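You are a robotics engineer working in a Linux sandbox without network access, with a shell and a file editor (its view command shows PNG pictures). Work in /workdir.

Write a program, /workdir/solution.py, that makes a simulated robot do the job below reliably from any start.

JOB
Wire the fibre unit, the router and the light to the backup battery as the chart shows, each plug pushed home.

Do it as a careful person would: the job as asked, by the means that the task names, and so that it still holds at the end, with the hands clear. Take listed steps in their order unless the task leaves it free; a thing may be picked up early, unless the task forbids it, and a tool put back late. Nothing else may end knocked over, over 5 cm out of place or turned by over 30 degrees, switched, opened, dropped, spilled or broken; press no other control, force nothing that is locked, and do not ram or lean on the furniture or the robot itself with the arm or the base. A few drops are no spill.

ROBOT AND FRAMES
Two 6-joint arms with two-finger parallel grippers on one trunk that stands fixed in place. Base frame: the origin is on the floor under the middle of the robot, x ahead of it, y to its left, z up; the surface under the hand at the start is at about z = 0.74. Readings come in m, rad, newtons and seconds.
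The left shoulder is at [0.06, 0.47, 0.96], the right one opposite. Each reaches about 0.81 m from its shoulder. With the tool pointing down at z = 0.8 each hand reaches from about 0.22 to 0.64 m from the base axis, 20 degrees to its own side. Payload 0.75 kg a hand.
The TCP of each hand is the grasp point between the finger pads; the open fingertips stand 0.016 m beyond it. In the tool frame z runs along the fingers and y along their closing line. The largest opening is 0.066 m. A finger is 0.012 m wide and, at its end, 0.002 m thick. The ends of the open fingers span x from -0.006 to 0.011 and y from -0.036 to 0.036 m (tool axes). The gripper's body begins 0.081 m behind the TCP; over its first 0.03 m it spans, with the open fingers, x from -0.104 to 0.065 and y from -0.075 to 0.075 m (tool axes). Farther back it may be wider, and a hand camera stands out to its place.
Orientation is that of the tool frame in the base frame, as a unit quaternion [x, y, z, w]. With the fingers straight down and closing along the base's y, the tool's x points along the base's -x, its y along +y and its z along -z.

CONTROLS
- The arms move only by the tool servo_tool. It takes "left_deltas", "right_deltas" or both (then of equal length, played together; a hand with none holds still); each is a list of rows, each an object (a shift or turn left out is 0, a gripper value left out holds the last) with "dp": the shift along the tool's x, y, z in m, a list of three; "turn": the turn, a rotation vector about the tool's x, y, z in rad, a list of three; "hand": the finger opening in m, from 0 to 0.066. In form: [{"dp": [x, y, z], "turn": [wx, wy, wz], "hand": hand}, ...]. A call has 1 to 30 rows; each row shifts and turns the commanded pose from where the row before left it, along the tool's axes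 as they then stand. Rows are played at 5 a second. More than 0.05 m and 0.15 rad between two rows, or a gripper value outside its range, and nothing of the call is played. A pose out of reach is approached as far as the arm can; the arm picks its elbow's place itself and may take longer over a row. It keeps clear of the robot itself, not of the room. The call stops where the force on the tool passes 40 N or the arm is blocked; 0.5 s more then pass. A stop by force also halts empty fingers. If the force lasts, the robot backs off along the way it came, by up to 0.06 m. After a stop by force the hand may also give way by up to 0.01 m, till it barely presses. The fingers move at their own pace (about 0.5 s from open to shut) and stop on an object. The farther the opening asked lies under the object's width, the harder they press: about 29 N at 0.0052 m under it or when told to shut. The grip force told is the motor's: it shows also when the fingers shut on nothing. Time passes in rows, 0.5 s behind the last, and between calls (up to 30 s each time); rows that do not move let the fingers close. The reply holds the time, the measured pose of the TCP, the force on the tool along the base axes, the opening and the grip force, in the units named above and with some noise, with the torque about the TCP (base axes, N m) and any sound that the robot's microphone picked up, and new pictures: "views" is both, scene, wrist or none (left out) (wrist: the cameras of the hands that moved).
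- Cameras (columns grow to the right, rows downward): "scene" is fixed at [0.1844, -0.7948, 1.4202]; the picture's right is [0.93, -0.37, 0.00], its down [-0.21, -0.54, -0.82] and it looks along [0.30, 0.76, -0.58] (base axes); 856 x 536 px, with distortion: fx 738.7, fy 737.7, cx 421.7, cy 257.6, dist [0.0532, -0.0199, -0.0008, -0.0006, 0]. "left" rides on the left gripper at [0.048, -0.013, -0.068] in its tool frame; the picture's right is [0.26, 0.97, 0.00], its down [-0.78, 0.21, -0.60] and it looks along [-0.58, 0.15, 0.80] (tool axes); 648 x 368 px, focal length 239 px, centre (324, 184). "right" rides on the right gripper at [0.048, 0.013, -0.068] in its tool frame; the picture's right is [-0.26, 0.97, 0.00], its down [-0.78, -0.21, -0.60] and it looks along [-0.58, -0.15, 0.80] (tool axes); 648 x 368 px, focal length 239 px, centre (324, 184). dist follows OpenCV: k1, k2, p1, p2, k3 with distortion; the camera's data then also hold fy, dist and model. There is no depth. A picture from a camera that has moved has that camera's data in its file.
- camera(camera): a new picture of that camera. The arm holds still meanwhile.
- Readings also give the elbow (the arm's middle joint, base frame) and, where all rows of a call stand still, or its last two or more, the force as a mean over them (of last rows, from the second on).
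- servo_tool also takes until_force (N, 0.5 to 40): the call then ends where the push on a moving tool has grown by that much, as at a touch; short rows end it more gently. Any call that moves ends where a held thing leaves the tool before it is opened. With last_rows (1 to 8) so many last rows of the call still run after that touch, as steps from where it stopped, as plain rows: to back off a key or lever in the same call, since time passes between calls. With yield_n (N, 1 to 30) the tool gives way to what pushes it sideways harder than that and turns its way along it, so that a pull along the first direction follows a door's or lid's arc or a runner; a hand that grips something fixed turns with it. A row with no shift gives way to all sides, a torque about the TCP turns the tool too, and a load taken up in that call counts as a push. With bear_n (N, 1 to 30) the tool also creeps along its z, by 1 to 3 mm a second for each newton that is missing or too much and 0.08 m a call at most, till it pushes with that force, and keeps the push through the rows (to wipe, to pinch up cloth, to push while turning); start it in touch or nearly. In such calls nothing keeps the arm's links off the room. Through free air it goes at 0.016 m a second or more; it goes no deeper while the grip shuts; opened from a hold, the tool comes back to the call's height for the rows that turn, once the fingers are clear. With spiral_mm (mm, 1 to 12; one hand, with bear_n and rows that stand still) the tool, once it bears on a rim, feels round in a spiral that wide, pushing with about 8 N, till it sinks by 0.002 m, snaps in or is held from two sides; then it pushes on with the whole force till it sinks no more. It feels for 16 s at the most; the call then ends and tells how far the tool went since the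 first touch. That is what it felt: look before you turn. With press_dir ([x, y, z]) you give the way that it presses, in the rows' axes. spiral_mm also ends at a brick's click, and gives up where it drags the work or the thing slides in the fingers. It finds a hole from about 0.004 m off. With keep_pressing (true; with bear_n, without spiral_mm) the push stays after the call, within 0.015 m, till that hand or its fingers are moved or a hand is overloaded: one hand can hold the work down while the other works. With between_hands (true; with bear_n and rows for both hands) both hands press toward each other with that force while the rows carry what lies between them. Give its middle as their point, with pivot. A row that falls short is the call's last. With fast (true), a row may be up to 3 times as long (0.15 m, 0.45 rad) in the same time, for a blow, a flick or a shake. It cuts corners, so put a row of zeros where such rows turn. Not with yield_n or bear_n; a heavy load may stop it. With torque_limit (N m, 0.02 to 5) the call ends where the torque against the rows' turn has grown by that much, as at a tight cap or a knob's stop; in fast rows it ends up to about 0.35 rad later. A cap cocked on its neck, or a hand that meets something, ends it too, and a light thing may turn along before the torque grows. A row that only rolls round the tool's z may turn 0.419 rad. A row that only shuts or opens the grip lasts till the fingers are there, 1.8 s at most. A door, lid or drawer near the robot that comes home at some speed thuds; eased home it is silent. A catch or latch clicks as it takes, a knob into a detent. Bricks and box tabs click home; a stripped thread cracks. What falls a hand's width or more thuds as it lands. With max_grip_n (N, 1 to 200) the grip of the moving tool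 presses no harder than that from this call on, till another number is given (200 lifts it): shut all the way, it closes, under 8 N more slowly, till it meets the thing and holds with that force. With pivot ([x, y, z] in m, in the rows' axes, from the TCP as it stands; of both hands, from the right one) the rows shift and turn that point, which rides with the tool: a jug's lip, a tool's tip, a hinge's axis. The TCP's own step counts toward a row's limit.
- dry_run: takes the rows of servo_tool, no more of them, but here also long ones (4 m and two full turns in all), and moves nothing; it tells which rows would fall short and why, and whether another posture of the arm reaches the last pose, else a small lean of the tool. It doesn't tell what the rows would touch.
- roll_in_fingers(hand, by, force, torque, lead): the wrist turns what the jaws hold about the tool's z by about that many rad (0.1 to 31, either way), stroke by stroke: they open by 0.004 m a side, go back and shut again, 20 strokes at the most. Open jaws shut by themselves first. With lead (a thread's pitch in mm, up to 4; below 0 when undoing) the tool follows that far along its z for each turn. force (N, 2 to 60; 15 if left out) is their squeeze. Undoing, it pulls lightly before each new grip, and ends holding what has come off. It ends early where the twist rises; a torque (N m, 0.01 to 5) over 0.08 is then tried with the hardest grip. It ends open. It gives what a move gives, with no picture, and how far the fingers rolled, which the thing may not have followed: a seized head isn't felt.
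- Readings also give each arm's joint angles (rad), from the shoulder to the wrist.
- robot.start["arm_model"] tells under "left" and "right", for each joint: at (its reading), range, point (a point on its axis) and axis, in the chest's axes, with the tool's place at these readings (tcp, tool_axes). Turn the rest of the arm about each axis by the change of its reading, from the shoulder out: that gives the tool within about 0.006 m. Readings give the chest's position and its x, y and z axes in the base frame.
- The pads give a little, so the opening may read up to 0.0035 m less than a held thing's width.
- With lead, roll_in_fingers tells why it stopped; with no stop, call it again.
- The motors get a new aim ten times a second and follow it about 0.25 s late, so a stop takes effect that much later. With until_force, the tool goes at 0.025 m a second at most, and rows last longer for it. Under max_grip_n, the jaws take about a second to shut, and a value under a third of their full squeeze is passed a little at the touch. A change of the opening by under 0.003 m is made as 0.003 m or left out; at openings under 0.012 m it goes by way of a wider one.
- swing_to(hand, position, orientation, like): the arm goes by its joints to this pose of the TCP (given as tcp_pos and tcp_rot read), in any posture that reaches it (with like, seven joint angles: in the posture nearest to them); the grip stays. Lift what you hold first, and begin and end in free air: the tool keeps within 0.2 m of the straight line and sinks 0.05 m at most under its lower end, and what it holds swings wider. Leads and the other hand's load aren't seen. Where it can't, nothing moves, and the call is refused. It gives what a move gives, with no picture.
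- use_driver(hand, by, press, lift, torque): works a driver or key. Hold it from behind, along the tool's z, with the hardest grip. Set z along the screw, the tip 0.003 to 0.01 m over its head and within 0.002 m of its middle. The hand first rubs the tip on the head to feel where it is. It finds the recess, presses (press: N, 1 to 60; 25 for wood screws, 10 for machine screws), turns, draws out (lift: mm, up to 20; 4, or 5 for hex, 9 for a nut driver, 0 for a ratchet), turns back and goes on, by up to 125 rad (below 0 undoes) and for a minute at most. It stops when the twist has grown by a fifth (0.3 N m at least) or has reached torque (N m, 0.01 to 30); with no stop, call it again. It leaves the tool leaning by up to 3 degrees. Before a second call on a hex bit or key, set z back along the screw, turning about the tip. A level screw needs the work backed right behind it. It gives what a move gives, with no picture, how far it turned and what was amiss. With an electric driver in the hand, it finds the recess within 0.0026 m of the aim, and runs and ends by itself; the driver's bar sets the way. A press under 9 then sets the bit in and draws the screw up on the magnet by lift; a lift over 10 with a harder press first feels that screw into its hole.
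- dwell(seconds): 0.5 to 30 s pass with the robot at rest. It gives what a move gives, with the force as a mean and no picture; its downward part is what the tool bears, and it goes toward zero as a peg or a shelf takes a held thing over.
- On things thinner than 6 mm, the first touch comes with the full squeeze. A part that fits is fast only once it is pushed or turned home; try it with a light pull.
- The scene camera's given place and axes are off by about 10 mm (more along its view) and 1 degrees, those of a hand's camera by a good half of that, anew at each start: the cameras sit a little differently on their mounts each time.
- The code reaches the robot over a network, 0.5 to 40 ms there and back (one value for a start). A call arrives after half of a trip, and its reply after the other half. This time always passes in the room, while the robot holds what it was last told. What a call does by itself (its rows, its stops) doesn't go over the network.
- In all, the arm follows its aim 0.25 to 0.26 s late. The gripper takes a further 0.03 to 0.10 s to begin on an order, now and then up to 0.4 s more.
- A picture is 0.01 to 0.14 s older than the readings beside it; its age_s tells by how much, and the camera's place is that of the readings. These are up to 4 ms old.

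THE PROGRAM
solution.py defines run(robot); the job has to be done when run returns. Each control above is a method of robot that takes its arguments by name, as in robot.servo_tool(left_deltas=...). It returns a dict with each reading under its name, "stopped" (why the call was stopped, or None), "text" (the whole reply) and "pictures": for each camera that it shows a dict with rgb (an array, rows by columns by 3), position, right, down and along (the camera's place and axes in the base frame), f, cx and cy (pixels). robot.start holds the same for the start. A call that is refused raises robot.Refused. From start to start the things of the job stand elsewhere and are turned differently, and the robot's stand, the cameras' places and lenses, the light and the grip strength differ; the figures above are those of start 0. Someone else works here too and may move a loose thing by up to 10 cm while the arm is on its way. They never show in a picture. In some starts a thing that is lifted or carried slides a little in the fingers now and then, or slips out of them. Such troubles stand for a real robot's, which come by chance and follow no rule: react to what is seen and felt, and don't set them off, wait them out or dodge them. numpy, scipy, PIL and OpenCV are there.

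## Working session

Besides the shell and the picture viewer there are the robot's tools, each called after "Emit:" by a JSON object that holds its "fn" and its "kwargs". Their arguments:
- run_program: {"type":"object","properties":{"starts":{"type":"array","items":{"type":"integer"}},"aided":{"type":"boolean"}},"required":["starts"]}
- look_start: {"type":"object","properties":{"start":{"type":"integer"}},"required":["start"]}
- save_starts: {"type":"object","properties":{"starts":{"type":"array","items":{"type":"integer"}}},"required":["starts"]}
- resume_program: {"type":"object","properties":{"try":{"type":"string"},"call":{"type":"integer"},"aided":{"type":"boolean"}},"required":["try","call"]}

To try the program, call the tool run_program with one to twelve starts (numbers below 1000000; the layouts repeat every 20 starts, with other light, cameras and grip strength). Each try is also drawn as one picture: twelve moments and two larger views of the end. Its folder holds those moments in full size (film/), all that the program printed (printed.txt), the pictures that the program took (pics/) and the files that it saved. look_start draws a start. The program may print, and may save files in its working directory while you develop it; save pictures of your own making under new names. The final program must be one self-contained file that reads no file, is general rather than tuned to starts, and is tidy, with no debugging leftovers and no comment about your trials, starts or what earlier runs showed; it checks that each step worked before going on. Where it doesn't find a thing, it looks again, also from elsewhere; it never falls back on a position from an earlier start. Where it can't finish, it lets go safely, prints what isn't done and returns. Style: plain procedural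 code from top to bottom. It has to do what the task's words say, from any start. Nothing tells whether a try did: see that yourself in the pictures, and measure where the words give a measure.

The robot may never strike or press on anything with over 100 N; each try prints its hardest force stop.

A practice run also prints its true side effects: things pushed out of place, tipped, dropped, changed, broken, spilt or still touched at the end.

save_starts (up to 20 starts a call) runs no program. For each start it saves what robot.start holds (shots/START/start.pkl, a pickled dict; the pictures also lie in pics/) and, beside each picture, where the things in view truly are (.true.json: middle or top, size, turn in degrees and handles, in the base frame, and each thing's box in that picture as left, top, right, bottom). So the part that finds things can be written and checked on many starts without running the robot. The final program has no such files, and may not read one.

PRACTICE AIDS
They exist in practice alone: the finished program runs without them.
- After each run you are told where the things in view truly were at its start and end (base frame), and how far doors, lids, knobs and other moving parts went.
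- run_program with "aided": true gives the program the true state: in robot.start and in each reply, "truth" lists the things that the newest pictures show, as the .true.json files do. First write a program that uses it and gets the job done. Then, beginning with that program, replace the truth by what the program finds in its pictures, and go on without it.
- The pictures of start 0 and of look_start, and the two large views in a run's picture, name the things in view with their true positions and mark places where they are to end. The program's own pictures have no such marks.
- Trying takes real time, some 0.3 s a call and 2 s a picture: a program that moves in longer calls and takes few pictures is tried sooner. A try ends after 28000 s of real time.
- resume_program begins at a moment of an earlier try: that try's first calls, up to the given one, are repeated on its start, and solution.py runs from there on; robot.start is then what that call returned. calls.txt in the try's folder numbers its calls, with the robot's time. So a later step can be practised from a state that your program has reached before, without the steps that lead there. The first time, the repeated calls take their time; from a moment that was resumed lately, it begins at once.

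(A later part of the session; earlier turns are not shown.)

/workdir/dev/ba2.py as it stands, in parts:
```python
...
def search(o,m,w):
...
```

```bash
cd /workdir/dev; cat v_plan.py v_lead.py
```

```text
# ---------------------------------------------------------------- planning
CARRY_HEIGHT = 0.06
UNDER_FINGERS = np.array([(x, side * y, -3) for x in range(-25, -4, 2) for y in range(2, 10) for side in (-1, 1)]) / 1000  # from the body's side
OBSTACLES = np.array([(corners.min(0) - radius, corners.max(0) + radius) for corners, radius in DEVICE_PARTS + TALL_PARTS]
                     + [((0.11, -0.6, 0), (0.4, 0.3, 0.3))])  # the last one stands for the chart
HAND_BODY = np.r_[[(x, y, z) for x in np.linspace(-0.104, 0.065, 10) for y in np.linspace(-0.075, 0.075, 9) for z in (-0.081, -0.111)],
                  [(x, y, z) for x, z in ((0.035, -0.076), (0.048, -0.064), (0.066, -0.056)) for y in (-0.035, 0, 0.035)]]


def heading(pose):
    return np.arctan2(pose[1, 0], pose[0, 0])


def level(pose, height=None):
    return frame((*pose[:2, 3], pose[2, 3] if height is None else height), (0, 0, heading(pose)))


def opening(lead):
    return PLUGS[lead][0] + 0.012


def grasp(lead, tilt, roll=0.0, lift=0.0):
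    """The tool's pose in the frame of a plug on the table, with the fingers' ends just clear of the table."""
    tool = hand_pose((0, 0, 0), 0, tilt)
    front, middle, rear = carry(tool, [(x, 0, 0.016) for x in (-0.006, 0.0025, 0.011)])
    height = -0.0057 - min(front[2], rear[2]) + opening(lead) / 2 * abs(np.sin(roll)) + lift
    return frame(turn=(roll, 0, 0)) @ shifted(tool, (-0.015 - middle[0] - (middle[2] + height) * np.tan(tilt), 0, height))


def backed(pose, distance):
    return pose @ frame((0, 0, -distance))


def is_clear(arm, poses, width, spare=0.003):
    """Whether the hand keeps off the devices and the plugs in them, and its body off the table, at all these poses."""
    plugs = [carry(socket_pose(name), ((-0.04, -0.008, -0.007), (0, 0.008, 0.007))) for name in arm['filled']]
    obstacles = np.array([*OBSTACLES, *plugs])
    wedges = [corners for corners, _ in finger_parts(width)]
    fingers = np.vstack([c[:4] + (c[4:] - c[:4]) * t for c in wedges[:2] for t in np.linspace(0, 1, 9)] + wedges[2:])
    for points, margin in ((fingers, 0.001 + spare / 1.5), (HAND_BODY, 0.004 + spare * 1.5)):
        points = carry(np.array(poses), points).reshape(-1, 1, 3)
        if ((points > obstacles[:, 0] - margin) & (points < obstacles[:, 1] + margin)).all(2).any():
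            return False
    return points[..., 2].min() > 0.015


def strain(arm, poses):
    """How near the arm comes to its limits on the way through these poses; infinite where it can't go."""
    joints, worst = arm['at'], 0.0
    for pose in through([hand_pose(poses[0][:3, 3], 0, 0.2)] * 2 + list(poses), 0.15, 0.5):
        joints = joints_for(arm, pose, joints)
        if joints is None:
            return np.inf
        room = min(np.min(joints - arm['limits'][:, 0]), np.min(arm['limits'][:, 1] - joints))
        worst = max(worst, (0.3 - room) / 0.2, (1.15 - joints[2]) / 0.45, (0.45 - joints[4]) / 0.3)
    return worst ** 2 if worst < 1 else np.inf


def approach(plug, hold):
    """The tool's way down onto a plug."""
    tool = plug @ hold
    first = backed(tool, 0.07) @ frame((0.015, 0, 0))
    return [shifted(first, (0, 0, 0.16 - first[2, 3])), first, backed(tool, 0.03), tool]


def carry_route(plug, goal):
    """The poses of a plug on its way from where it lies to above a goal."""
    lifted = shifted(plug, (0, 0, CARRY_HEIGHT - plug[2, 3]))
    toward = np.clip(goal[1, 3] - plug[1, 3], -0.03, 0.03)
    return [lifted, shifted(lifted, (min(0, -0.1 - plug[0, 3]), toward, 0)), shifted(goal, (0, 0, CARRY_HEIGHT - goal[2, 3]))]


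def move_cost(arm, lead, plug, tilt, roll, stops):
    """The strain of picking a plug up in this way and taking it through stops; infinite where that can't be done."""
    down = approach(plug, grasp(lead, tilt, roll))
    held = inv(grasp(lead, tilt))
    way = [down[-1]] + [pose @ inv(held) for pose in carry_route(down[-1] @ held, stops[0]) + stops]
    if not (is_clear(arm, through(down), opening(lead)) and is_clear(arm, through(way, 0.03, 0.2), PLUGS[lead][0]) and is_clear(arm, way[-1:], opening(lead))):
        return np.inf
    return strain(arm, down + way[1:])


def plan_insertion(arms, plug, name, grasp_rolls=(0, -0.15, 0.15)):
    """The easiest way to take a plug straight to a socket, or None."""
    lead, best = SOCKETS[name][1], None
    for arm in arms:
        rolls = (0, 0.2, 0.4, 0.6) if lead in ROUND else (0,)
        ways = sorted((8 * (tilt - 0.47) ** 2 + 3 * abs(roll) + seat_roll, tilt, roll, -arm['side'] * seat_roll)
                      for tilt in (0.27, 0.37, 0.47, 0.57, 0.67) for roll in grasp_rolls for seat_roll in rolls)
        for cost, tilt, roll, seat_roll in ways:
            stops = [socket_pose(name, gap, seat_roll) for gap in (0.06, -0.002)]
            wrist = carry(row_pose(arm['belief']) @ stops[1] @ grasp(lead, tilt), (0, 0, -0.2))
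            if (best is None or cost < best['cost']) and np.linalg.norm(wrist - arm['points'][1]) < 0.6:
                cost += move_cost(arm, lead, plug, tilt, roll, stops)
                if cost < (best['cost'] if best else np.inf):
                    best = dict(arm=arm, tilt=tilt, roll=roll, seat_roll=seat_roll, cost=cost)
    return best


def plan_shift(arms, lead, plug, spot):
    """The easiest way to lay a plug down on another spot, or None."""
    ways = sorted((abs(tilt - 0.3) + 2 * abs(roll), tilt, roll) for tilt in (0.5, 0.3, 0.1, -0.1) for roll in (0, -0.15, 0.15, -0.3, 0.3, -0.45, 0.45))
    for cost, tilt, roll in ways:
        for arm in sorted(arms, key=lambda arm: -arm['side'] * plug[1, 3]):
            if move_cost(arm, lead, plug, tilt, roll, [spot]) < 0.7:
                return dict(arm=arm, tilt=tilt, roll=roll, cost=cost)
    return None


def plan_pull(arms, lead, hold, spot):
    """The easiest way to take a cable and drag it to a spot, from either side, or None."""
    for tilt, turn in itertools.product((0.1, 0.3), (0, np.pi)):
        plug, goal = (pose @ frame(turn=(0, 0, turn)) @ inv(frame(PLUG_MIDDLE)) for pose in (hold, spot))
        for arm in sorted(arms, key=lambda arm: -arm['side'] * plug[1, 3]):
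            if move_cost(arm, lead, plug, tilt, 0, [goal]) < 0.7:
                return dict(arm=arm, plug=plug, spot=goal, tilt=tilt, roll=0, cost=0)
    return None


# ---------------------------------------------------------------- the order of the work
# A lead that is plugged in hangs over the table before its sockets, and a loose plug beneath it can't be taken.
# So the shape that each lead would take is foreseen, and the order with the least trouble is chosen. Where need be,
# a plug is first shifted to another spot, or pulled out from under another lead by its cable.
LINK = 0.02
FRONT_EDGE = -0.258
ON_TOP = np.array([(x, y, 6.5) for x in range(-32, -7, 2) for y in (-3, 0, 3)]) / 1000
BESIDE_HOLD = np.array([(x, y, -4) for x in range(-15, 16, 5) for y in range(-18, 19, 3)]) / 1000


def lying(point, yaw):
    return frame((*point, BODY_HEIGHT / 2), (0, 0, yaw))


def pose_on(line, k):
    """The pose of what lies at a point of a line, heading for the line's beginning."""
    return lying(line[k], np.arctan2(*(line[max(k - 1, 0)] - line[k + 1])[::-1]))


def bearings(line):
    return np.unwrap(np.arctan2(*np.diff(line, axis=0).T[::-1]))


def settle(line, way, anchored=False):
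    """The line of a springy cable whose beginning is led through poses, with a plug at its end that drags or is fixed."""
    count, angles = len(line) - 1, bearings(line)
    bends = np.diff(np.eye(count), axis=0) * np.r_[5, np.ones(count - 3), 5][:, None]
    spring, sums = bends.T @ bends, np.tril(np.ones((count, count))) * 0.973 * LINK
    friction = np.r_[np.full(count - 3, 0.1), np.full(3, 1e3 if anchored else 0.9)]
    for pose in way:
        angles[0] += (heading(pose) - angles[0]) % (2 * np.pi) - np.pi
        for _ in range(3):
            slip = pose[:2, 3] + sums @ np.c_[np.cos(angles), np.sin(angles)] - line[1:]
            drag = np.tile(friction / (np.linalg.norm(slip, axis=1) + 0.004), 2)
            slope = np.r_[sums * -np.sin(angles), sums * np.cos(angles)]
            firmness = spring + slope.T @ (drag[:, None] * slope) + 0.02 * np.eye(count)
            torque = spring @ angles + slope.T @ (drag * slip.T.ravel())
            angles[1:] -= np.clip(np.linalg.solve(firmness[1:, 1:], torque[1:]), -0.4, 0.4)
        moved = pose[:2, 3] + np.r_[[(0, 0)], sums @ np.c_[np.cos(angles), np.sin(angles)]]
        line = np.r_[moved[:-3], (line if anchored else moved)[-3:]]
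    return line


def from_end(line, end):
    return line[::-1] if end else line


def new_shape(lead, line, plugged, under=(), foreseen=True):
    """How a lead lies. For each end: whether it is in its socket, how hard it is to take, and whether it points backwards."""
    awkward = [np.clip(1.5 + (x + 0.035) / 0.02, 0, 1.5) + 20 * max(0, abs(y) - 0.4) for x, y in line[[0, -1]]]
    angles = bearings(line) - 2 * np.pi * np.round(bearings(line).mean() / (2 * np.pi) + 0.25)
    return dict(lead=lead, line=line, fine=resample(line, 4 * len(line)), plugged=plugged, under=under, foreseen=foreseen,
                awkward=awkward, wound=np.abs((angles[0] + np.pi, angles[-1])) > 2.6, after={}, hindered={},
                risk=100 * max(0, FRONT_EDGE + 0.035 - line[:, 0].min()))


def looped(lead):
    """The shape of a lead with both ends plugged in."""
    left, right = (SOCKETS[name][0] for name in ENDS[lead])
    loop = np.array([(0, left), (-0.07, left), (-0.115, (left + right) / 2), (-0.07, right), (0, right)])
    return new_shape(lead, settle(resample(loop, round(LENGTHS[lead] / LINK) + 1), [socket_pose(ENDS[lead][0])] * 3, True), (True, True))


LOOPS = {lead: looped(lead) for lead in PLUGS}


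def led_to(shape, end, stops):
    """The line of a lead whose plug at one end is carried through stops."""
    line = from_end(shape['line'], end)
    way = [pose_on(line, 0), *carry_route(pose_on(line, 0), stops[0])[1:], stops[-1]]
    return from_end(settle(line, through(way, 0.06, 0.8), shape['plugged'][1 - end]), end)


def sprung_back(shape, end, line):
    """The shape that a lead takes from a line when the hand lets go of it near one end."""
    line = from_end(line, 1 - end)
    return new_shape(shape['lead'], from_end(settle(line, [pose_on(line, 0)]), 1 - end), shape['plugged'], shape['under'])


def plugged_in(shape, end):
    if shape['plugged'][1 - end]:
        return LOOPS[shape['lead']]
    if end not in shape['after']:
        line = led_to(shape, end, [socket_pose(ENDS[shape['lead']][end], gap) for gap in (0.06, 0)])
        shape['after'][end] = new_shape(shape['lead'], line, (end == 0, end == 1), shape['under'])
    return shape['after'][end]


def meets(first, last, shape):
    return cdist(np.linspace(first, last, 80), shape['fine']).min() < 0.005


def hindrance(shape, end, changed, other):
    """The trouble that another lead gives when a plug is moved: it crowds the fingers, wraps, or stops the trailing plug."""
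    line, new = from_end(shape['fine'], end), from_end(changed['fine'], end)
    gaps = cdist(line[:len(line) - 20 * shape['plugged'][1 - end]], other['fine']).min(1)
    above, fixed = other['foreseen'] or other['lead'] in shape['under'], any(other['plugged'])
    blur = 0.008 if shape['foreseen'] or other['foreseen'] else 0.003
    cost = (0.8 + 1.1 * above + 1.1 * fixed) / (1 + np.exp(min((gaps[1:7].min() - 0.019) / blur, 30)))
    if above and gaps.min() < 0.005:
        cost += 0.4 + meets(line[3], new[10], other) * (0.6 + 2 * fixed)
    return cost + 0.6 * (np.linalg.norm(new[-3] - line[-3]) > 0.015 and meets(line[-3], new[-3], other))


def trouble_with(shape, end, shapes):
    """The trouble of taking one plug of a lead to its socket."""
    changed = plugged_in(shape, end)
    cost = shape['awkward'][end] + 2.5 * shape['wound'][end] + changed['risk']
    for other in shapes:
        if other['lead'] != shape['lead']:
            if (end, id(other)) not in shape['hindered']:
                shape['hindered'][end, id(other)] = hindrance(shape, end, changed, other)
            cost += shape['hindered'][end, id(other)]
    return cost


def outlook(shapes, changed, known):
    """The least trouble with which all loose plugs can be put in after one lead has changed its shape."""
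    shapes = [changed if shape['lead'] == changed['lead'] else shape for shape in shapes]
    key = tuple(map(id, shapes))
    if key not in known:
        known[key] = min((trouble_with(shape, end, shapes) + outlook(shapes, plugged_in(shape, end), known)
                          for shape in shapes for end in (0, 1) if not shape['plugged'][end]), default=0)
    return known[key]


def rate_ends(arms, shape, plugs):
    """Add to a shape the way to take each of its loose plugs to its socket, and how hard that is."""
    shape['ways'] = [None if plug is None or plugged else plan_insertion(arms, level(plug), name)
                     for plug, plugged, name in zip(plugs, shape['plugged'], ENDS[shape['lead']])]
    shape['awkward'] = [0.4 * way['cost'] if way else 1.5 for way in shape['ways']]


def reluctance(action, socket, history):
    """What speaks against an action: the same was done before, or the same grip has just failed."""
    earlier = [old for old in history[::-1] if old['socket'] == socket]
    failed = itertools.takewhile(lambda old: not old['done'], earlier)
    return (0.3 * sum(old['action'] == action != 'insert' for old in earlier)
            + sum(0.7 * ((old['action'] == 'pull') == (action == 'pull')) + 0.4 * (old['action'] == action) for old in failed))


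def seen_shape(arms, lead, plugs, views, history):
    """How a lead lies by the pictures, with its plugs (None where not seen)."""
    plugged = tuple(name in arms[0]['filled'] for name in ENDS[lead])
    poses = [socket_pose(name) for name in ENDS[lead] if name in arms[0]['filled']] + [plug['pose'] for plug in plugs if plug['lead'] == lead]
    colours, seen = colours_at(views, TABLE * (1, 1, 0.4))
    line, path = trace_cable(colours, seen, lead, poses)
    flip = plugged[1] if any(plugged) else line[0, 1] < line[-1, 1]
    since = {step['lead'] for step in itertools.takewhile(lambda step: step['lead'] != lead, (s for s in history[::-1] if s['done']))}
    under = [other for other in PLUGS if other != lead and (other in since or colours[other].ravel()[path].max() > 0.7)]
    shape = new_shape(lead, from_end(resample(line, round(LENGTHS[lead] / LINK) + 1), flip), plugged, under, False)
    shape['plugs'] = from_end((poses + [None, None])[:2], flip)
    shape['covered'] = [plug is None or clutter(views, carry(plug, ON_TOP), lead).round().mean() > 0.06 for plug in shape['plugs']]
    rate_ends(arms, shape, shape['plugs'])
    for end, name in enumerate(ENDS[lead]):
        shape['awkward'][end] += 3 * shape['covered'][end] + reluctance('insert', name, history)
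    return shape


def insertions(shape, end, shapes, views):
    if shape['ways'][end]:
        yield dict(action='insert', plug=level(shape['plugs'][end]), way=shape['ways'][end],
                   trouble=trouble_with(shape, end, shapes), shape=plugged_in(shape, end))


def within_reach(shape, end, point, length):
    """Whether the cable allows a point of it, so far from one end, to go to a place."""
    socket = socket_pose(ENDS[shape['lead']][1 - end], 0.05)[:2, 3]
    return not shape['plugged'][1 - end] or np.linalg.norm(point - socket) < LENGTHS[shape['lead']] - length - 0.075


def shifts(shape, end, shapes, views):
    lead, plug, outward = shape['lead'], shape['plugs'][end], 1 - 2 * end
    for x, y, yaw in itertools.product((-0.09, -0.13, -0.17, -0.21), (-0.06, 0, 0.06, 0.12, 0.18), (0.9, 1.4)) if plug is not None else ():
        spot = lying((x, SOCKETS[ENDS[lead][end]][0] + outward * y), outward * yaw)
        away = np.linalg.norm(spot[:2, 3] - plug[:2, 3])
        if away > 0.02 and within_reach(shape, end, carry(spot, (-0.04, 0, 0))[:2], 0.04):
            changed = sprung_back(shape, end, led_to(shape, end, [spot]))
            cost = sum(hindrance(shape, end, changed, other) for other in shapes if other is not shape)
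            yield dict(action='shift', plug=level(plug), spot=spot, shape=changed,
                       trouble=0.7 + 2 * away + cost + 3 * shape['covered'][end] + changed['risk'])


def pulls(shape, end, shapes, views):
    lead, line, anchored = shape['lead'], from_end(shape['line'], 1 - end), shape['plugged'][1 - end]
    riders = sum(other['lead'] in shape['under'] and not any(other['plugged']) and cdist(line, other['fine']).min() < 0.012 for other in shapes)
    for k in range(max(5, len(line) - 12), len(line) - 4):
        hold = pose_on(line, k)
        crowded = clutter(views, carry(hold, BESIDE_HOLD), lead).round().mean()
        for turn, distance in itertools.product((-0.8, 0, 0.8), (0.07, 0.12)):
            spot = shifted(hold, hold[:3, :3] @ (distance * np.cos(turn), distance * np.sin(turn), 0))
            if FRONT_EDGE + 0.03 < spot[0, 3] < -0.08 and within_reach(shape, end, spot[:2, 3], (len(line) - 1 - k) * LINK):
                way = through([hold, spot], 0.04)
                ahead = settle(line[k::-1], [pose @ frame(turn=(0, 0, np.pi)) for pose in way], anchored)
                changed = sprung_back(shape, end, from_end(np.r_[ahead[:0:-1], settle(line[k:], way)], 1 - end))
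                cost = 12 * crowded + 0.5 * riders + 0.4 * anchored * max(0, 7 - k)  # near its socket the cable hangs in the air
                yield dict(action='pull', plug=hold, spot=spot, shape=changed, trouble=1.5 + cost + changed['risk'])


def next_step(arms, plugs, views, history):
    """Choose what to do next and the way to do it, or None."""
    complete = [lead for lead in PLUGS if all(name in arms[0]['filled'] for name in ENDS[lead])]
    shapes = [LOOPS[lead] if lead in complete else seen_shape(arms, lead, plugs, views, history) for lead in PLUGS]
    steps, known = [], {}
    for choices in (insertions, shifts, pulls):
        if choices is insertions or all(step['total'] > 0.8 for step in steps):
            for shape, end in itertools.product(shapes, (0, 1)):
                for step in () if shape['plugged'][end] else choices(shape, end, shapes, views):
                    step.update(lead=shape['lead'], socket=ENDS[shape['lead']][end])
                    step['trouble'] += (choices is not insertions) * reluctance(step['action'], step['socket'], history)
                    steps.append(dict(step, total=step['trouble'] + outlook(shapes, step['shape'], known)))
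    best = min((step for step in steps if 'way' in step), key=lambda step: step['total'], default=dict(total=np.inf))
    for step in sorted(steps, key=lambda step: step['total'])[:120]:
        if step['total'] >= best['total']:
            break
        step['way'] = (plan_shift if step['action'] == 'shift' else plan_pull)(arms, step['lead'], step['plug'], step['spot'])
        if step['way']:
            rate_ends(arms, step['shape'], [pose_on(from_end(step['shape']['line'], end), 0) for end in (0, 1)])
            step['total'] = step['trouble'] + outlook(shapes, step['shape'], {})
            best = min(best, step, key=lambda step: step['total'])
    return dict(best, **best['way']) if 'way' in best else None
```

```bash
cd /workdir/dev; cat v_job.py hooks.py trace.py
```

```text
# ---------------------------------------------------------------- the work
# Stands are poses of the left hand in the row's frame (x, y, z, heading, tilt); the right hand mirrors them.
PARKED = (-0.2, 0.42, 0.2, 0.0, 0.0)
SURVEYS = ((-0.21, 0.2, 0.17, -0.25, -0.3), (-0.18, 0.04, 0.17, 0.0, 0.0), (-0.06, 0.32, 0.23, -0.25, -0.3))
OTHER_SURVEYS = ((-0.12, 0.4, 0.17, 0.0, -0.2), (-0.13, 0.25, 0.15, 1.2, 0.0), (-0.13, 0.2, 0.15, -1.2, 0.0),
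                 (-0.12, 0.08, 0.14, 0.0, 0.25), (-0.2, 0.0, 0.14, 0.0, 0.1), (-0.22, 0.3, 0.15, 0.0, -0.1))
BEARINGS = ((-0.13, 0.22, 0.11, -0.3, 0.4), (-0.13, 0.12, 0.1, 0.7, 0.35), (-0.13, 0.09, 0.11, -0.9, 0.3))
AIMS = np.array([(0, 0), (0, -1.6), (0, 1.6), (1.6, 0), (-1.6, 0), (0, -3), (0, 3)]) / 1000  # where a hole is sought
SNAGGED = 22  # N; a carried lead that pulls harder than this is caught on something
HOME = 0.002  # a plug that stands out farther than this is not home


def stand(arm, x, y, z, yaw, tilt):
    return hand_pose((x, y * arm['side'], z), yaw * arm['side'], tilt)


def travel(arm, pose, grip=None):
    """Go to a pose above everything, turning the hand by way of straight ahead."""
    here = tool_pose(arm)
    way = [shifted(here, (0, 0, 0.155 - here[2, 3]))] if here[2, 3] < 0.125 else []
    if abs(heading(here @ frame(turn=(0, 0, np.pi))) - heading(pose @ frame(turn=(0, 0, np.pi)))) > 2:
        way.append(hand_pose((*(here[:2, 3] + pose[:2, 3]) / 2, 0.17), 0, 0.2))
    move(arm, *way, pose, step=0.03, grip=grip)


def is_parked(arm):
    return np.linalg.norm((tool_pose(arm) - stand(arm, *PARKED))[:3, 3]) < 0.04


def park(arm):
    if not is_parked(arm):
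        travel(arm, stand(arm, *PARKED), WIDE)


def get_bearings(arm):
    """Find the camera's mount, the row of devices and the errors of the joints."""
    for x, y, z, tilt in ((-0.24, 0.2, 0.19, -0.2), (-0.21, 0.35, 0.16, -0.3), (-0.22, 0.1, 0.14, -0.3)):
        travel(arm, stand(arm, x, y, z, 0, tilt))
        if find_mount(arm):
            break
    for place in ((0.36, 0.12, 0.92), (0.33, 0.05, 0.96), (0.38, 0.22, 0.95), (0.36, 0.1, 0.9)):
        travel(arm, inv(row_pose(arm['belief'])) @ stand(arm, *place, 0, 0.35), WIDE)
        if find_row(arm, look(arm)):
            recognised = 0
            for pose in BEARINGS:
                move(arm, stand(arm, *pose))
                recognised += sight_row(arm, look(arm), 0.8)
            if recognised > 1:
                return
    raise Trouble('the devices were not found')


def survey(arms, stands):
    """Pictures of the table from above, each with the loose plugs that it shows."""
    leads = {SOCKETS[name][1] for name in SOCKETS if name not in arms[0]['filled']}
    views = []
    for arm in arms:
        for pose in (stand(arm, *place) for place in stands):
            if joints_for(arm, pose, arm['at']) is not None:
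                travel(arm, pose, WIDE)
                view = look_at_table(arm)
                views.append(dict(view, plugs=[plug for lead in leads for plug in find_plugs(view, lead)]))
        park(arm)
    return views


def loose_plugs(views, filled):
    """The best sighting of each plug that is not yet in a socket."""
    plugs = []
    for plug in sorted((plug for view in views for plug in view['plugs']), key=lambda plug: -plug['merit']):
        same = [other for other in plugs if other['lead'] == plug['lead']]
        wanted = sum(SOCKETS[name][1] == plug['lead'] and name not in filled for name in SOCKETS)
        if len(same) < wanted and all(np.linalg.norm(carry(plug['pose'], PLUG_MIDDLE) - carry(other['pose'], PLUG_MIDDLE)) > 0.04 for other in same):
            plugs.append(plug)
    return plugs


def choose_step(arms, history):
    """Look over the table, from more sides if a plug is missing, and choose what to do next."""
    filled = arms[0]['filled']
    views = survey(arms, SURVEYS)
    plugs = loose_plugs(views, filled)
    if len(plugs) + len(filled) < len(SOCKETS):
        views += survey(arms, OTHER_SURVEYS)
        plugs = loose_plugs(views, filled)
    return next_step(arms, plugs, views, history)


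def lower_to(arm, pose):
    """Go the last bit down toward the table; tells whether the tool got there."""
    for extra in (0, 0.002):
        drive(arm, through([tool_pose(arm), shifted(pose, (0, 0, -extra))], 0.004), free=False)
        if tool_pose(arm)[2, 3] < pose[2, 3] + 0.002:
            break
    return tool_pose(arm)[2, 3] < pose[2, 3] + 0.004


def close_on(arm, lead, plug, tilt):
    """Close the fingers on a plug and make sure that they hold it and nothing else."""
    set_grip(arm, 0.0)
    if abs(arm['width'] - PLUGS[lead][0] + 0.001) > 0.002:
        raise Trouble(f'the fingers did not close on the {lead} plug')
    seen = inv(tool_pose(arm)) @ plug
    arm['held'] = frame((seen[0, 3], 0, seen[2, 3]), inv(grasp(lead, tilt))[:3, :3])


def pick_up(arm, step):
    lead, plug = step['lead'], step['plug']
    hold = grasp(lead, step['tilt'], step['roll'])
    above, first = approach(plug, hold)[:2]
    travel(arm, above, opening(lead))
    move(arm, first)
    fit = sight_plug(arm, look_at_table(arm), lead, plug, (0.005, 0.005, 0.002, 0.05, 0.05, 0.08))
    for distance, spread in ((0.03, (0.003, 0.003, 0.003, 0.05, 0.05, 0.05)), (0.016, (0.002, 0.002, 0.002, 0.05, 0.05, 0.03)), (0, None)):
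        if fit['likeness'] < 0.4 or fit['share'] < 0.5:
            raise Trouble(f'the {lead} plug is no longer where it was seen')
        plug = level(fit['pose'])
        if not is_clear(arm, [backed(plug @ hold, distance), plug @ hold], opening(lead) - 0.004, 0):
            raise Trouble(f'the {lead} plug lies too near the devices')
        if distance:
            move(arm, backed(plug @ hold, distance), step=0.012)
            view = dict(look(arm), camera=camera_pose(arm))
            fit = sight_plug(arm, view, lead, plug, spread)
    if clutter([view], carry(plug, UNDER_FINGERS + np.sign(UNDER_FINGERS) * (0, PLUGS[lead][0] / 2, 0)), lead).round().mean() > 0.03:
        hold = grasp(lead, step['tilt'], step['roll'], np.clip(0.011 - plug[2, 3], 0, 2 * CABLE_RADIUS))  # stay above the other cable
    move(arm, backed(plug @ hold, 0.01), step=0.005)
    if not lower_to(arm, plug @ hold):
        raise Trouble(f'something lies in the way beside the {lead} plug')
    rise = PLUGS[lead][0] / 2 * abs(np.sin(step['roll']))  # leaning fingers tip the plug onto its edge
    close_on(arm, lead, shifted(plug, (0, 0, rise)), step['tilt'])


def check_held(arm, lead):
    """Make sure that the plug is still in the fingers, and look at the devices past it."""
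    view = look(arm, [(carry(arm['held'], corners), radius + 0.001) for corners, radius in PLUG_PARTS[lead]])
    if arm['width'] < PLUGS[lead][0] - 0.004:
        raise Trouble(f'the {lead} plug slipped out of the fingers')
    sight_row(arm, view)


def carry_to(arm, lead, goal):
    """Take the held plug to above a goal, and keep the way back in mind."""
    for k, pose in enumerate(carry_route(tool_pose(arm) @ arm['held'], goal)):
        arm['way_back'].insert(0, tool_pose(arm))
        move(arm, pose @ inv(arm['held']), step=0.015, **({'until_force': SNAGGED} if k else {}))
        if k == 0:
            check_held(arm, lead)
    arm['way_back'].insert(0, tool_pose(arm))


def release(arm, lead):
    set_grip(arm, opening(lead))
    arm.update(held=None, way_back=[])
    move(arm, shifted(backed(tool_pose(arm), 0.02), (0, 0, 0.015)), step=0.012)


def shift_plug(arm, step):
    """Lay a plug down on another spot."""
    lead, spot = step['lead'], step['spot']
    pick_up(arm, step)
    carry_to(arm, lead, spot)
    move(arm, shifted(spot, (0, 0, 0.012)) @ inv(arm['held']), step=0.015)
    lower_to(arm, shifted(spot, (0, 0, 0.001)) @ inv(arm['held']))
    release(arm, lead)


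def pull_cable(arm, step):
    """Take a lead by its cable and drag it over the table, so that its plug comes free."""
    lead, place = step['lead'], step['plug']
    hold = grasp(lead, step['tilt'])
    above, first = approach(place, hold)[:2]
    travel(arm, above, 0.016)
    move(arm, first)
    view = look_at_table(arm)
    strips = np.array([[(x, y, -4) for x in range(-30, 1, 3)] for y in range(-14, 15)]) / 1000
    colour = np.convolve(colours_at([view], carry(place, strips))[0][lead].mean(1), np.ones(5) / 5, 'same')
    if colour.max() < 0.4:
        raise Trouble(f'the {lead} cable is no longer where it was seen')
    tool = place @ frame((0, strips[colour.argmax(), 0, 1], -0.001)) @ hold
    move(arm, backed(tool, 0.03), backed(tool, 0.012), step=0.012)
    lower_to(arm, tool)
    set_grip(arm, 0.0)
    if not 0.0008 < arm['width'] < 0.006:
        raise Trouble(f'the fingers did not close on the {lead} cable')
    move(arm, shifted(tool, (0, 0, 0.015)), shifted(step['spot'] @ hold, (0, 0, 0.012)), step=0.012, until_force=SNAGGED)
    release(arm, lead)


def press(arm, goal, force):
    """Aim the held plug at a pose and add a push along its axis that has no sideways part."""
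    tool, slope = forward(arm, arm['joints'])
    push, lever = force * tool[:3, :3] @ arm['held'][:3, 0], tool[:3, :3] @ arm['held'][:3, 3]
    return drive(arm, [goal @ inv(arm['held'])], free=False, load=slope.T @ np.r_[push, np.cross(lever, push)])


def has_entered(arm, lead):
    return (tool_pose(arm) @ arm['held'])[0, 3] + PLUGS[lead][1] > 0.004


def push_in(arm, lead, seat):
    """Push the plug on with growing force; tells whether it was heard to snap home."""
    snaps, force, stalls = arm['heard'].count('snap'), 0, 0
    for _ in range(30):
        if stalls > 3 or force > 16 and not has_entered(arm, lead):
            break
        before = inv(seat) @ tool_pose(arm) @ arm['held']
        line = before if has_entered(arm, lead) or force > 4 else frame((before[0, 3], 0, 0))
        reply = press(arm, seat @ line @ frame((0.002, 0, 0), (0, 0.02 * (-1) ** stalls * (stalls > 0), 0)), force)
        gain = (inv(seat) @ tool_pose(arm) @ arm['held'])[0, 3] - before[0, 3]
        if arm['heard'].count('snap') > snaps:
            press(arm, tool_pose(arm) @ arm['held'] @ frame((0.001, 0, 0)), 8)
            break
        if arm['width'] < PLUGS[lead][0] - 0.004 or before[0, 3] > 0.006:
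            break
        if reply['stopped']:
            force, stalls = force - 4, stalls + 1
        elif gain < 0.001 and np.linalg.norm(arm['force']) > 35:
            stalls += 1
        elif gain < 0.001:
            force += 4 if np.linalg.norm(arm['force']) < 30 else 2
    arm['lean'] = np.zeros(6)
    press(arm, tool_pose(arm) @ arm['held'], 0)
    return arm['heard'].count('snap') > snaps


def insert(arm, step):
    """Bring the held plug into its socket and let go; tells whether it snapped home."""
    lead, name = step['lead'], step['socket']
    seat = socket_pose(name, 0, step['seat_roll'])

    def go(gap, across=0.0, up=0.0):
        move(arm, shifted(seat, (-PLUGS[lead][1] - gap, across, up)) @ inv(arm['held']), step=0.01)

    carry_to(arm, lead, socket_pose(name, 0.06, step['seat_roll']))
    go(0.035, up=0.004)
    check_held(arm, lead)
    for across, up in AIMS:
        go(0.016)
        check_held(arm, lead)
        for gap in (0.009, 0.004, 0.001):
            go(gap, across, up)
        snapped = push_in(arm, lead, shifted(seat, (0, across, up)))
        if not snapped:
            check_held(arm, lead)
        if snapped or has_entered(arm, lead):
            release(arm, lead)
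            return snapped
        move(arm, tool_pose(arm) @ arm['held'] @ frame((-0.012, 0, 0)) @ inv(arm['held']), step=0.006)
    raise Trouble(f'the {lead} plug did not enter {name}')


def before_socket(step, distance):
    return backed(socket_pose(step['socket'], 0, step['seat_roll']) @ grasp(step['lead'], step['tilt']), distance)


def plug_in_socket(arm, step):
    """The pose of the plug in a socket by a close look, or None if none is seen there."""
    for side in (0, 0.02):
        move(arm, shifted(before_socket(step, 0.04), (0, side * arm['side'], 0)), grip=0.045)
        view = look(arm)
        sight_row(arm, view)
        fit = sight_seated(arm, view, step['socket'], step['seat_roll'])
        if fit['share'] > 0.55:
            return fit['pose']
    return None


def see_home(arm, step, snapped):
    """Check that a plug is home, and push it again from a new grip if it stands out."""
    lead, name = step['lead'], step['socket']
    arm['filled'].pop(name, None)
    for _ in range(7):
        plug = plug_in_socket(arm, step)
        if snapped if plug is None else plug[0, 3] > -HOME:
            arm['filled'][name] = step
            return
        if plug is None:
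            break
        tool = plug @ frame((-0.002, 0, 0)) @ grasp(lead, step['tilt'])
        move(arm, backed(tool, 0.025), grip=opening(lead))
        move(arm, tool, step=0.006)
        close_on(arm, lead, plug, step['tilt'])
        snapped = push_in(arm, lead, socket_pose(name, 0, step['seat_roll']))
        release(arm, lead)
    raise Trouble(f'the {lead} plug is not home in {name}')


def plug_in(arm, step):
    pick_up(arm, step)
    see_home(arm, step, insert(arm, step))


def attempt(arm, step, action):
    """Do one action with a plug; after a mishap, put it back and let go. Tells whether it went well."""
    try:
        action(arm, step)
        return True
    except (Trouble, arm['robot'].Refused) as trouble:
        print(trouble)
    try:
        if arm['way_back'] and arm['width'] > 0.006:
            drive(arm, through([tool_pose(arm), *arm['way_back']], 0.012), free=False)
    finally:
        release(arm, step['lead'])
    return False


def look_over(arm, step):
    travel(arm, before_socket(step, 0.08))
    see_home(arm, step, not step['doubted'])


def inspect(arms):
    """Look at every filled socket; a plug that has come out counts as loose again."""
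    doubted = any('pop' in arm['heard'] for arm in arms)
    for arm in arms:
        arm['heard'] = ''
        steps = [step for step in arm['filled'].values() if step['arm'] is arm]
        for step in sorted(steps, key=lambda step: -arm['side'] * SOCKETS[step['socket']][0]):
            attempt(arm, dict(step, doubted=doubted), look_over)
        park(arm)


def take_step(arms, history):
    """Move one plug; after the last one, or if one was heard to come out, look over the sockets."""
    step = choose_step(arms, history)
    if step is None:
        raise Trouble('no loose plug was found that a hand can take')
    history.append(dict(step, done=False))
    history[-1]['done'] = attempt(step['arm'], step, dict(insert=plug_in, shift=shift_plug, pull=pull_cable)[step['action']])
    park(step['arm'])
    if len(arms[0]['filled']) == len(SOCKETS) or any('pop' in arm['heard'] for arm in arms):
        inspect(arms)


def withdraw(arms):
    """Take both hands clear of the work, by a detour if the straight way fails."""
    for arm, detour in itertools.product(arms, (None, *SURVEYS)):
        try:
            if detour and not is_parked(arm):
                travel(arm, stand(arm, *detour))
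            park(arm)
        except (Trouble, arm['robot'].Refused) as trouble:
            print(trouble)


def wire(arms, history):
    mishaps = 0
    while len(arms[0]['filled']) < len(SOCKETS) and len(history) < 30 and mishaps < 4:
        try:
            take_step(arms, history)
        except (Trouble, arms[0]['robot'].Refused) as trouble:
            print(trouble)
            mishaps += 1
            withdraw(arms)


def run(robot):
    filled = {}
    arms = [new_arm(robot, hand, filled) for hand in ('left', 'right')]
    try:
        park(arms[1])
        for arm in arms:
            get_bearings(arm)
            park(arm)
        wire(arms, [])
    except (Trouble, robot.Refused) as trouble:
        print(trouble)
    withdraw(arms)
    missing = [name for name in SOCKETS if name not in filled]
    print('Not wired: ' + ', '.join(missing) if missing else 'All eight plugs are home.')


# ================================================================ development harness (not part of the final program)
import pickle, time, traceback, copy, types
np.set_printoptions(precision=4, suppress=True, linewidth=220, legacy="1.25")
LOG = []; OUT = open('out.txt', 'w', buffering=1); TRUTH = {}
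def say(*a):
    print(len(LOG) - 1, *a, file=OUT)
def mm(pose):
    return np.r_[pose[:3, 3] * 1e3, np.degrees(Rotation.from_matrix(pose[:3, :3]).as_euler('ZYX'))].round(1)
def wrap(robot):
    LOG.append(['start', {}, robot.start, ''])
    def caller(name):
        def call(**kw):
            r = getattr(robot, name)(**kw)
            LOG.append([name, kw, r, ''])
            odd = {k: v for k, v in r.items() if not k.startswith(('left', 'right', 'chest', 'text', 'truth', 'pictures', 'clock', 'taken', 'stops so', 'stopped in')) and v is not None}
            if odd: say('   >', name, str(odd)[:150])
            return r
        return call
    return types.SimpleNamespace(start=robot.start, Refused=robot.Refused, **{n: caller(n) for n in ('servo_tool', 'camera', 'dry_run', 'swing_to', 'dwell')})
def tag(t): LOG[-1][3] = t
def snap(arm): return copy.deepcopy(dict({k: v for k, v in arm.items() if k != 'robot'}, filled={n: dict({k: v for k, v in st.items() if k not in ('arm', 'shape', 'way')}, hand=st['arm']['hand']) for n, st in arm['filled'].items()}))
NOTES = []
def note(kind, arm, **kw): NOTES.append(dict(kind=kind, index=len(LOG) - 1, arm=snap(arm), **kw))
def resume(robot):
    job = [j for j in pickle.load(open('/workdir/tmp/resume.pkl', 'rb')) if abs(j['clock'] - robot.start['clock']) < 1][0]
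    arms = job['arms']; filled = arms[0]['filled']
    for arm in arms:
        arm.update(robot=robot, filled=filled, way_back=[]); take_readings(arm, robot.start)
    for n, st in filled.items():
        st['arm'] = arms[st['hand'] == 'right'] if 'hand' in st else arms[int(SOCKETS[n][0] < 0)]
    wire(arms, [dict(lead=SOCKETS[n][1], socket=n, action='insert', done=True) for n in filled])
    print('filled', len(filled))
_run = run
def run(robot):
    t = time.time()
    try:
        (resume if robot.start['clock'] > 0 else _run)(wrap(robot))
    except BaseException:
        say(traceback.format_exc()); print(traceback.format_exc()[-400:])
    say('real', round(time.time() - t), 'cpu', round(time.process_time()))
    pickle.dump(LOG, open('log.pkl', 'wb')); pickle.dump(NOTES, open('notes.pkl', 'wb'))


def true_plugs(arm):
    for n, kw, r, t in LOG[::-1]:
        if r.get('pictures') and 'truth' in r:
            return [t for t in r['truth'] if 'plug' in t['name']]
    return []
def traced(name, show):
    f = globals()[name]
    def g(*a, **k):
        try:
            out = f(*a, **k)
        except Trouble as e:
            if not getattr(e, 'said', 0): say('TROUBLE', name, e); e.said = 1
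            raise
        show(out, *a, **k)
        return out
    globals()[name] = g
def _pose(p): return ' '.join(f'{v:.1f}' for v in mm(p))
traced('find_mount', lambda o, arm: say('mount', arm['hand'], o))
traced('get_bearings', lambda o, arm: say('bearings', arm['belief'][:4], np.degrees(arm['belief'][4:10]).round(1)))
traced('look', lambda o, arm, hidden=(): note('look', arm))
traced('look_at_table', lambda o, arm: (tag('table'), note('table', arm)))
traced('loose_plugs', lambda o, *a: say('SURVEY t', LOG[-1][2]['clock'], ' | '.join(f"{p['lead']} {p['pose'][0,3]*1e3:.0f} {p['pose'][1,3]*1e3:.0f} {np.degrees(heading(p['pose'])):.0f} m{p['merit']:.2f}" for p in sorted(o, key=lambda p: p['lead']))))
traced('seen_shape', lambda o, *a: (max(a for a, p in zip(o['awkward'], o['plugged']) if not p) > 1) and say(' shape', o['lead'], o['under'], o['covered'], np.round(o['awkward'], 1)))
traced('next_step', lambda o, arms, *a: (say('STEP', o and (o['arm']['hand'], {k: (round(float(v), 2) if isinstance(v, (float, int)) else v if isinstance(v, str) else _pose(v)) for k, v in o.items() if k not in ('arm', 'lead', 'shape', 'way')}), 'cpu', round(time.process_time())), [note('step', a, line=o and o['shape']['line'], lead=o and o['lead'], at=o and o['plug']) for a in arms]))
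traced('pull_cable', lambda o, arm, step: say(' pulled'))
traced('sight_plug', lambda o, arm, view, lead, guess, spread: (tag('plug'), note('plug', arm, lead=lead, guess=guess, spread=spread, pose=o['pose']), say(' plug', _pose(o['pose']), f"s{o['share']:.2f} l{o['likeness']:.2f}")))
traced('check_held', lambda o, arm, lead: (tag('held'), note('held', arm, lead=lead, held=arm['held'])))
traced('sight_seated', lambda o, arm, view, name, roll: (tag('seat'), say(' seat', name, _pose(o['pose']), f"s{o['share']:.2f}")))
traced('sight_row', lambda o, arm, *a: o or arm['held'] is None or (tool_pose(arm) @ arm['held'])[2, 3] > .05 or say(' row not recognised'))
traced('close_on', lambda o, arm, lead, plug, tilt: say(' closed', arm['width'], 'off', _pose(inv(plug) @ tool_pose(arm) @ inv(grasp(lead, tilt))), arm['force']))
TR = []
traced('press', lambda o, arm, goal, force: TR.append((force, tool_pose(arm) @ arm['held'], np.linalg.norm(arm['force']), 'heard' in o)))
def _push(o, arm, lead, seat):
    y0 = min((s[0] for s in SOCKETS.values()), key=lambda y: abs(y - seat[1, 3]))
    say(' push', lead, o, ' '.join(f"{f}:{p[0,3]*1e3:.1f}{'*' * h}" for f, p, n, h in TR), f'max {max(t[2] for t in TR):.0f}', 'yz', [(round((p[1, 3] - y0) * 1e3, 1), round((p[2, 3] - SOCKET_HEIGHT) * 1e3, 1)) for f, p, n, h in (TR[0], TR[len(TR) // 2], TR[-1])])
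    note('push', arm, lead=lead, trace=list(TR), y0=y0, out=o); TR.clear()
traced('push_in', _push)
for _n in ('pick_up', 'insert', 'carry_to', 'shift_plug', 'see_home', 'take_step'): traced(_n, lambda *a, **k: None)
```

```bash
cd /workdir; cat > dev/stat2.py <<'E'
import sys,re,glob,collections,numpy as np
S=collections.defaultdict(list); seats=collections.defaultdict(list)
for run in sys.argv[1:]:
  for d in sorted(glob.glob(f'runs/{run}_start*')):
    try: L=open(d+'/out.txt').read().split('\n')
    except: continue
    sock=None;k=0
    for l in L:
        m=re.search(r"STEP \('(\w+)'.*'socket': '([^']+)'",l)
        if m: hand,sock=m.groups();k=0
        m=re.search(r" push (\w+) (True|False) (.*) max (\d+) yz (.*)",l)
        if m:
            yz=eval(m.group(5)); last=float(m.group(3).split()[-1].split(':')[1].rstrip('*'))
            S[sock,hand].append((k,m.group(2)=='True',last,yz,int(m.group(4)),d)); k+=1
        m=re.search(r" seat (.+?) (-?\d+\.\d) .* s(\d\.\d+)",l)
        if m and float(m.group(3))>.55: seats[m.group(1)].append(float(m.group(2)))
for key in sorted(S):
    v=S[key]; f=[x for x in v if x[0]==0]
    ok=[x for x in f if x[1]]; miss=[x for x in f if not x[1] and x[2]<-5]
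    print(key,len(f),'snap1',len(ok),'miss1',len(miss),'start yz',np.mean([x[3][0] for x in f],0).round(1),'mid',np.mean([x[3][1] for x in ok],0).round(1),'end',np.mean([x[3][2] for x in ok],0).round(1),np.std([x[3][2] for x in ok],0).round(1), 'misses at',[x[3][0] for x in miss])
for k,v in seats.items(): print(k,len(v),np.percentile(v,[0,2,10,50,90,100]).round(1), sorted(v)[:8])
E
python3 dev/stat2.py 014 015 016
```

```text
('battery 12 V', 'left') 4 snap1 4 miss1 0 start yz [-0.2 -0.1] mid [-0.  -0.4] end [ 0.  -0.3] [0.3 0.3] misses at []
('battery 12 V', 'right') 26 snap1 25 miss1 0 start yz [ 0.2 -0.2] mid [ 0.4 -0.3] end [ 0.2 -0.4] [0.2 0.6] misses at []
('battery 5 V', 'right') 30 snap1 26 miss1 4 start yz [ 0.4 -0.1] mid [ 0.2 -0.2] end [-0.1 -0.1] [0.3 0.5] misses at [(0.5, -0.1), (0.2, 0.2), (-0.6, 0.4), (1.0, -0.8)]
('battery 9 V', 'right') 30 snap1 30 miss1 0 start yz [ 0.3 -0.1] mid [ 0.5 -0.3] end [ 0.2 -0.3] [0.3 0.5] misses at []
('fibre 9 V', 'left') 30 snap1 30 miss1 0 start yz [-0.1 -0.1] mid [-0.2 -0.3] end [-0.1 -0.3] [0.2 0.4] misses at []
('fibre data', 'left') 30 snap1 30 miss1 0 start yz [ 0.1 -0.3] mid [-0.1 -0.4] end [ 0.1 -0.4] [0.3 0.6] misses at []
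('light 5 V', 'right') 30 snap1 29 miss1 1 start yz [ 0.2 -0.1] mid [ 0.2 -0.2] end [-0.1 -0.1] [0.3 0.5] misses at [(-0.1, 0.3)]
('router 12 V', 'left') 24 snap1 24 miss1 0 start yz [-0.2 -0.2] mid [-0.1 -0.5] end [ 0.  -0.4] [0.2 0.5] misses at []
('router 12 V', 'right') 6 snap1 6 miss1 0 start yz [ 0.3 -0.5] mid [ 0.6 -0.8] end [ 0.6 -0.9] [0.5 0.5] misses at []
('router data', 'left') 30 snap1 29 miss1 0 start yz [ 0.  -0.3] mid [ 0.  -0.5] end [ 0.1 -0.6] [0.2 0.5] misses at []
battery 5 V 61 [-3.6 -2.1 -1.1 -0.3  0.2  0.9] [-3.6, -2.2, -1.7, -1.2, -1.2, -1.1, -1.1, -1.0]
router data 61 [-4.9 -3.7 -0.4  0.1  0.4  0.5] [-4.9, -4.4, -0.9, -0.9, -0.7, -0.6, -0.4, -0.3]
router 12 V 59 [-1.1 -0.9 -0.5  0.2  0.6  2.9] [-1.1, -0.9, -0.7, -0.7, -0.7, -0.7, -0.5, -0.5]
battery 12 V 58 [-0.7 -0.6 -0.3  0.2  0.6  0.9] [-0.7, -0.6, -0.5, -0.5, -0.5, -0.4, -0.3, -0.3]
fibre data 59 [-0.7 -0.6 -0.3  0.1  0.4  0.7] [-0.7, -0.6, -0.4, -0.3, -0.3, -0.3, -0.3, -0.3]
battery 9 V 59 [-1.  -0.9 -0.6  0.   0.5  0.6] [-1.0, -0.9, -0.9, -0.8, -0.7, -0.7, -0.6, -0.6]
fibre 9 V 59 [-1.4 -1.3 -0.7 -0.1  0.3  0.4] [-1.4, -1.3, -1.3, -0.9, -0.9, -0.8, -0.7, -0.7]
light 5 V 59 [-1.5 -1.4 -1.2 -0.2  0.2  0.5] [-1.5, -1.4, -1.4, -1.2, -1.2, -1.2, -1.2, -1.1]
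```

```bash
cd /workdir; ls runs/016_start60; grep -h TROUBLE runs/01[2-6]_start*/out.txt | sed 's/^[0-9]* //' | sort | uniq -c; grep -h "   >" runs/01[4-6]_start*/out.txt | sed 's/^[0-9]* *> //' | cut -c1-90 | sed 's/[0-9.]\+/N/g' | sort | uniq -c | sort -rn | head -20; df -h /workdir | tail -1; du -sh runs
```

```text
calls.txt
film
film.png
log.pkl
notes.pkl
out.txt
pics
printed.txt
solution.py
      1 TROUBLE carry_to stopped in row 1 (left hand): the held thing left the tool; the commanded pose is now the measured one
      1 TROUBLE carry_to stopped in row 10 (right hand): the force on the tool changed by as much as was asked; the commanded pose now lies on the row's line, as far along as the tool got
      1 TROUBLE carry_to stopped in row 14 (left hand): the force on the tool changed by as much as was asked; the commanded pose now lies on the row's line, as far along as the tool got
      1 TROUBLE carry_to stopped in row 17 (left hand): the force on the tool changed by as much as was asked; the commanded pose now lies on the row's line, as far along as the tool got
      1 TROUBLE carry_to stopped in row 2 (left hand): the force on the tool passed its limit at 40 N (the readings are from after the stop); the commanded pose is now the measured one
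      1 TROUBLE carry_to stopped in row 3 (left hand): the force on the tool changed by as much as was asked; the commanded pose now lies on the row's line, as far along as the tool got
      1 TROUBLE carry_to stopped in row 3 (right hand): the force on the tool changed by as much as was asked; the commanded pose now lies on the row's line, as far along as the tool got
      1 TROUBLE carry_to stopped in row 4 (left hand): the force on the tool changed by as much as was asked; the commanded pose now lies on the row's line, as far along as the tool got
      1 TROUBLE carry_to stopped in row 4 (right hand): the force on the tool changed by as much as was asked; the commanded pose now lies on the row's line, as far along as the tool got
      1 TROUBLE carry_to stopped in row 5 (right hand): the force on the tool changed by as much as was asked; the commanded pose now lies on the row's line, as far along as the tool got
      1 TROUBLE carry_to stopped in row 9 (left hand): the force on the tool changed by as much as was asked; the commanded pose now lies on the row's line, as far along as the tool got
      1 TROUBLE carry_to the blue plug slipped out of the fingers
      2 TROUBLE close_on the fingers did not close on the black plug
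      1 TROUBLE insert stopped in row 3 (left hand): the force on the tool passed its limit at 40 N (the readings are from after the stop); the commanded pose is now the measured one
      2 TROUBLE insert stopped in row 4 (left hand): the force on the tool passed its limit at 40 N (the readings are from after the stop); the commanded pose is now the measured one
      2 TROUBLE pick_up something lies in the way beside the black plug
      4 TROUBLE pick_up something lies in the way beside the blue plug
      3 TROUBLE pick_up the black plug is no longer where it was seen
      1 TROUBLE pull_cable stopped in row 6 (right hand): the force on the tool changed by as much as was asked; the commanded pose now lies on the row's line, as far along as the tool got
      1 TROUBLE pull_cable the fingers did not close on the black cable
      3 TROUBLE pull_cable the fingers did not close on the red cable
      1 TROUBLE see_home the black plug is not home in battery 12 V
      1 TROUBLE wire a pose is out of reach
      1 TROUBLE wire no loose plug was found that a hand can take
    239 servo_tool {'heard': 'snap'}
      2 servo_tool {'stopped': 'stopped in row N (right hand): the force on the tool passed its li
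      2 servo_tool {'stopped': 'stopped in row N (left hand): the force on the tool passed its lim
      1 servo_tool {'stopped': "stopped in row N (right hand): the force on the tool changed by as
/dev/vda        252G   10G   72G  13% /
8.4G	runs
```

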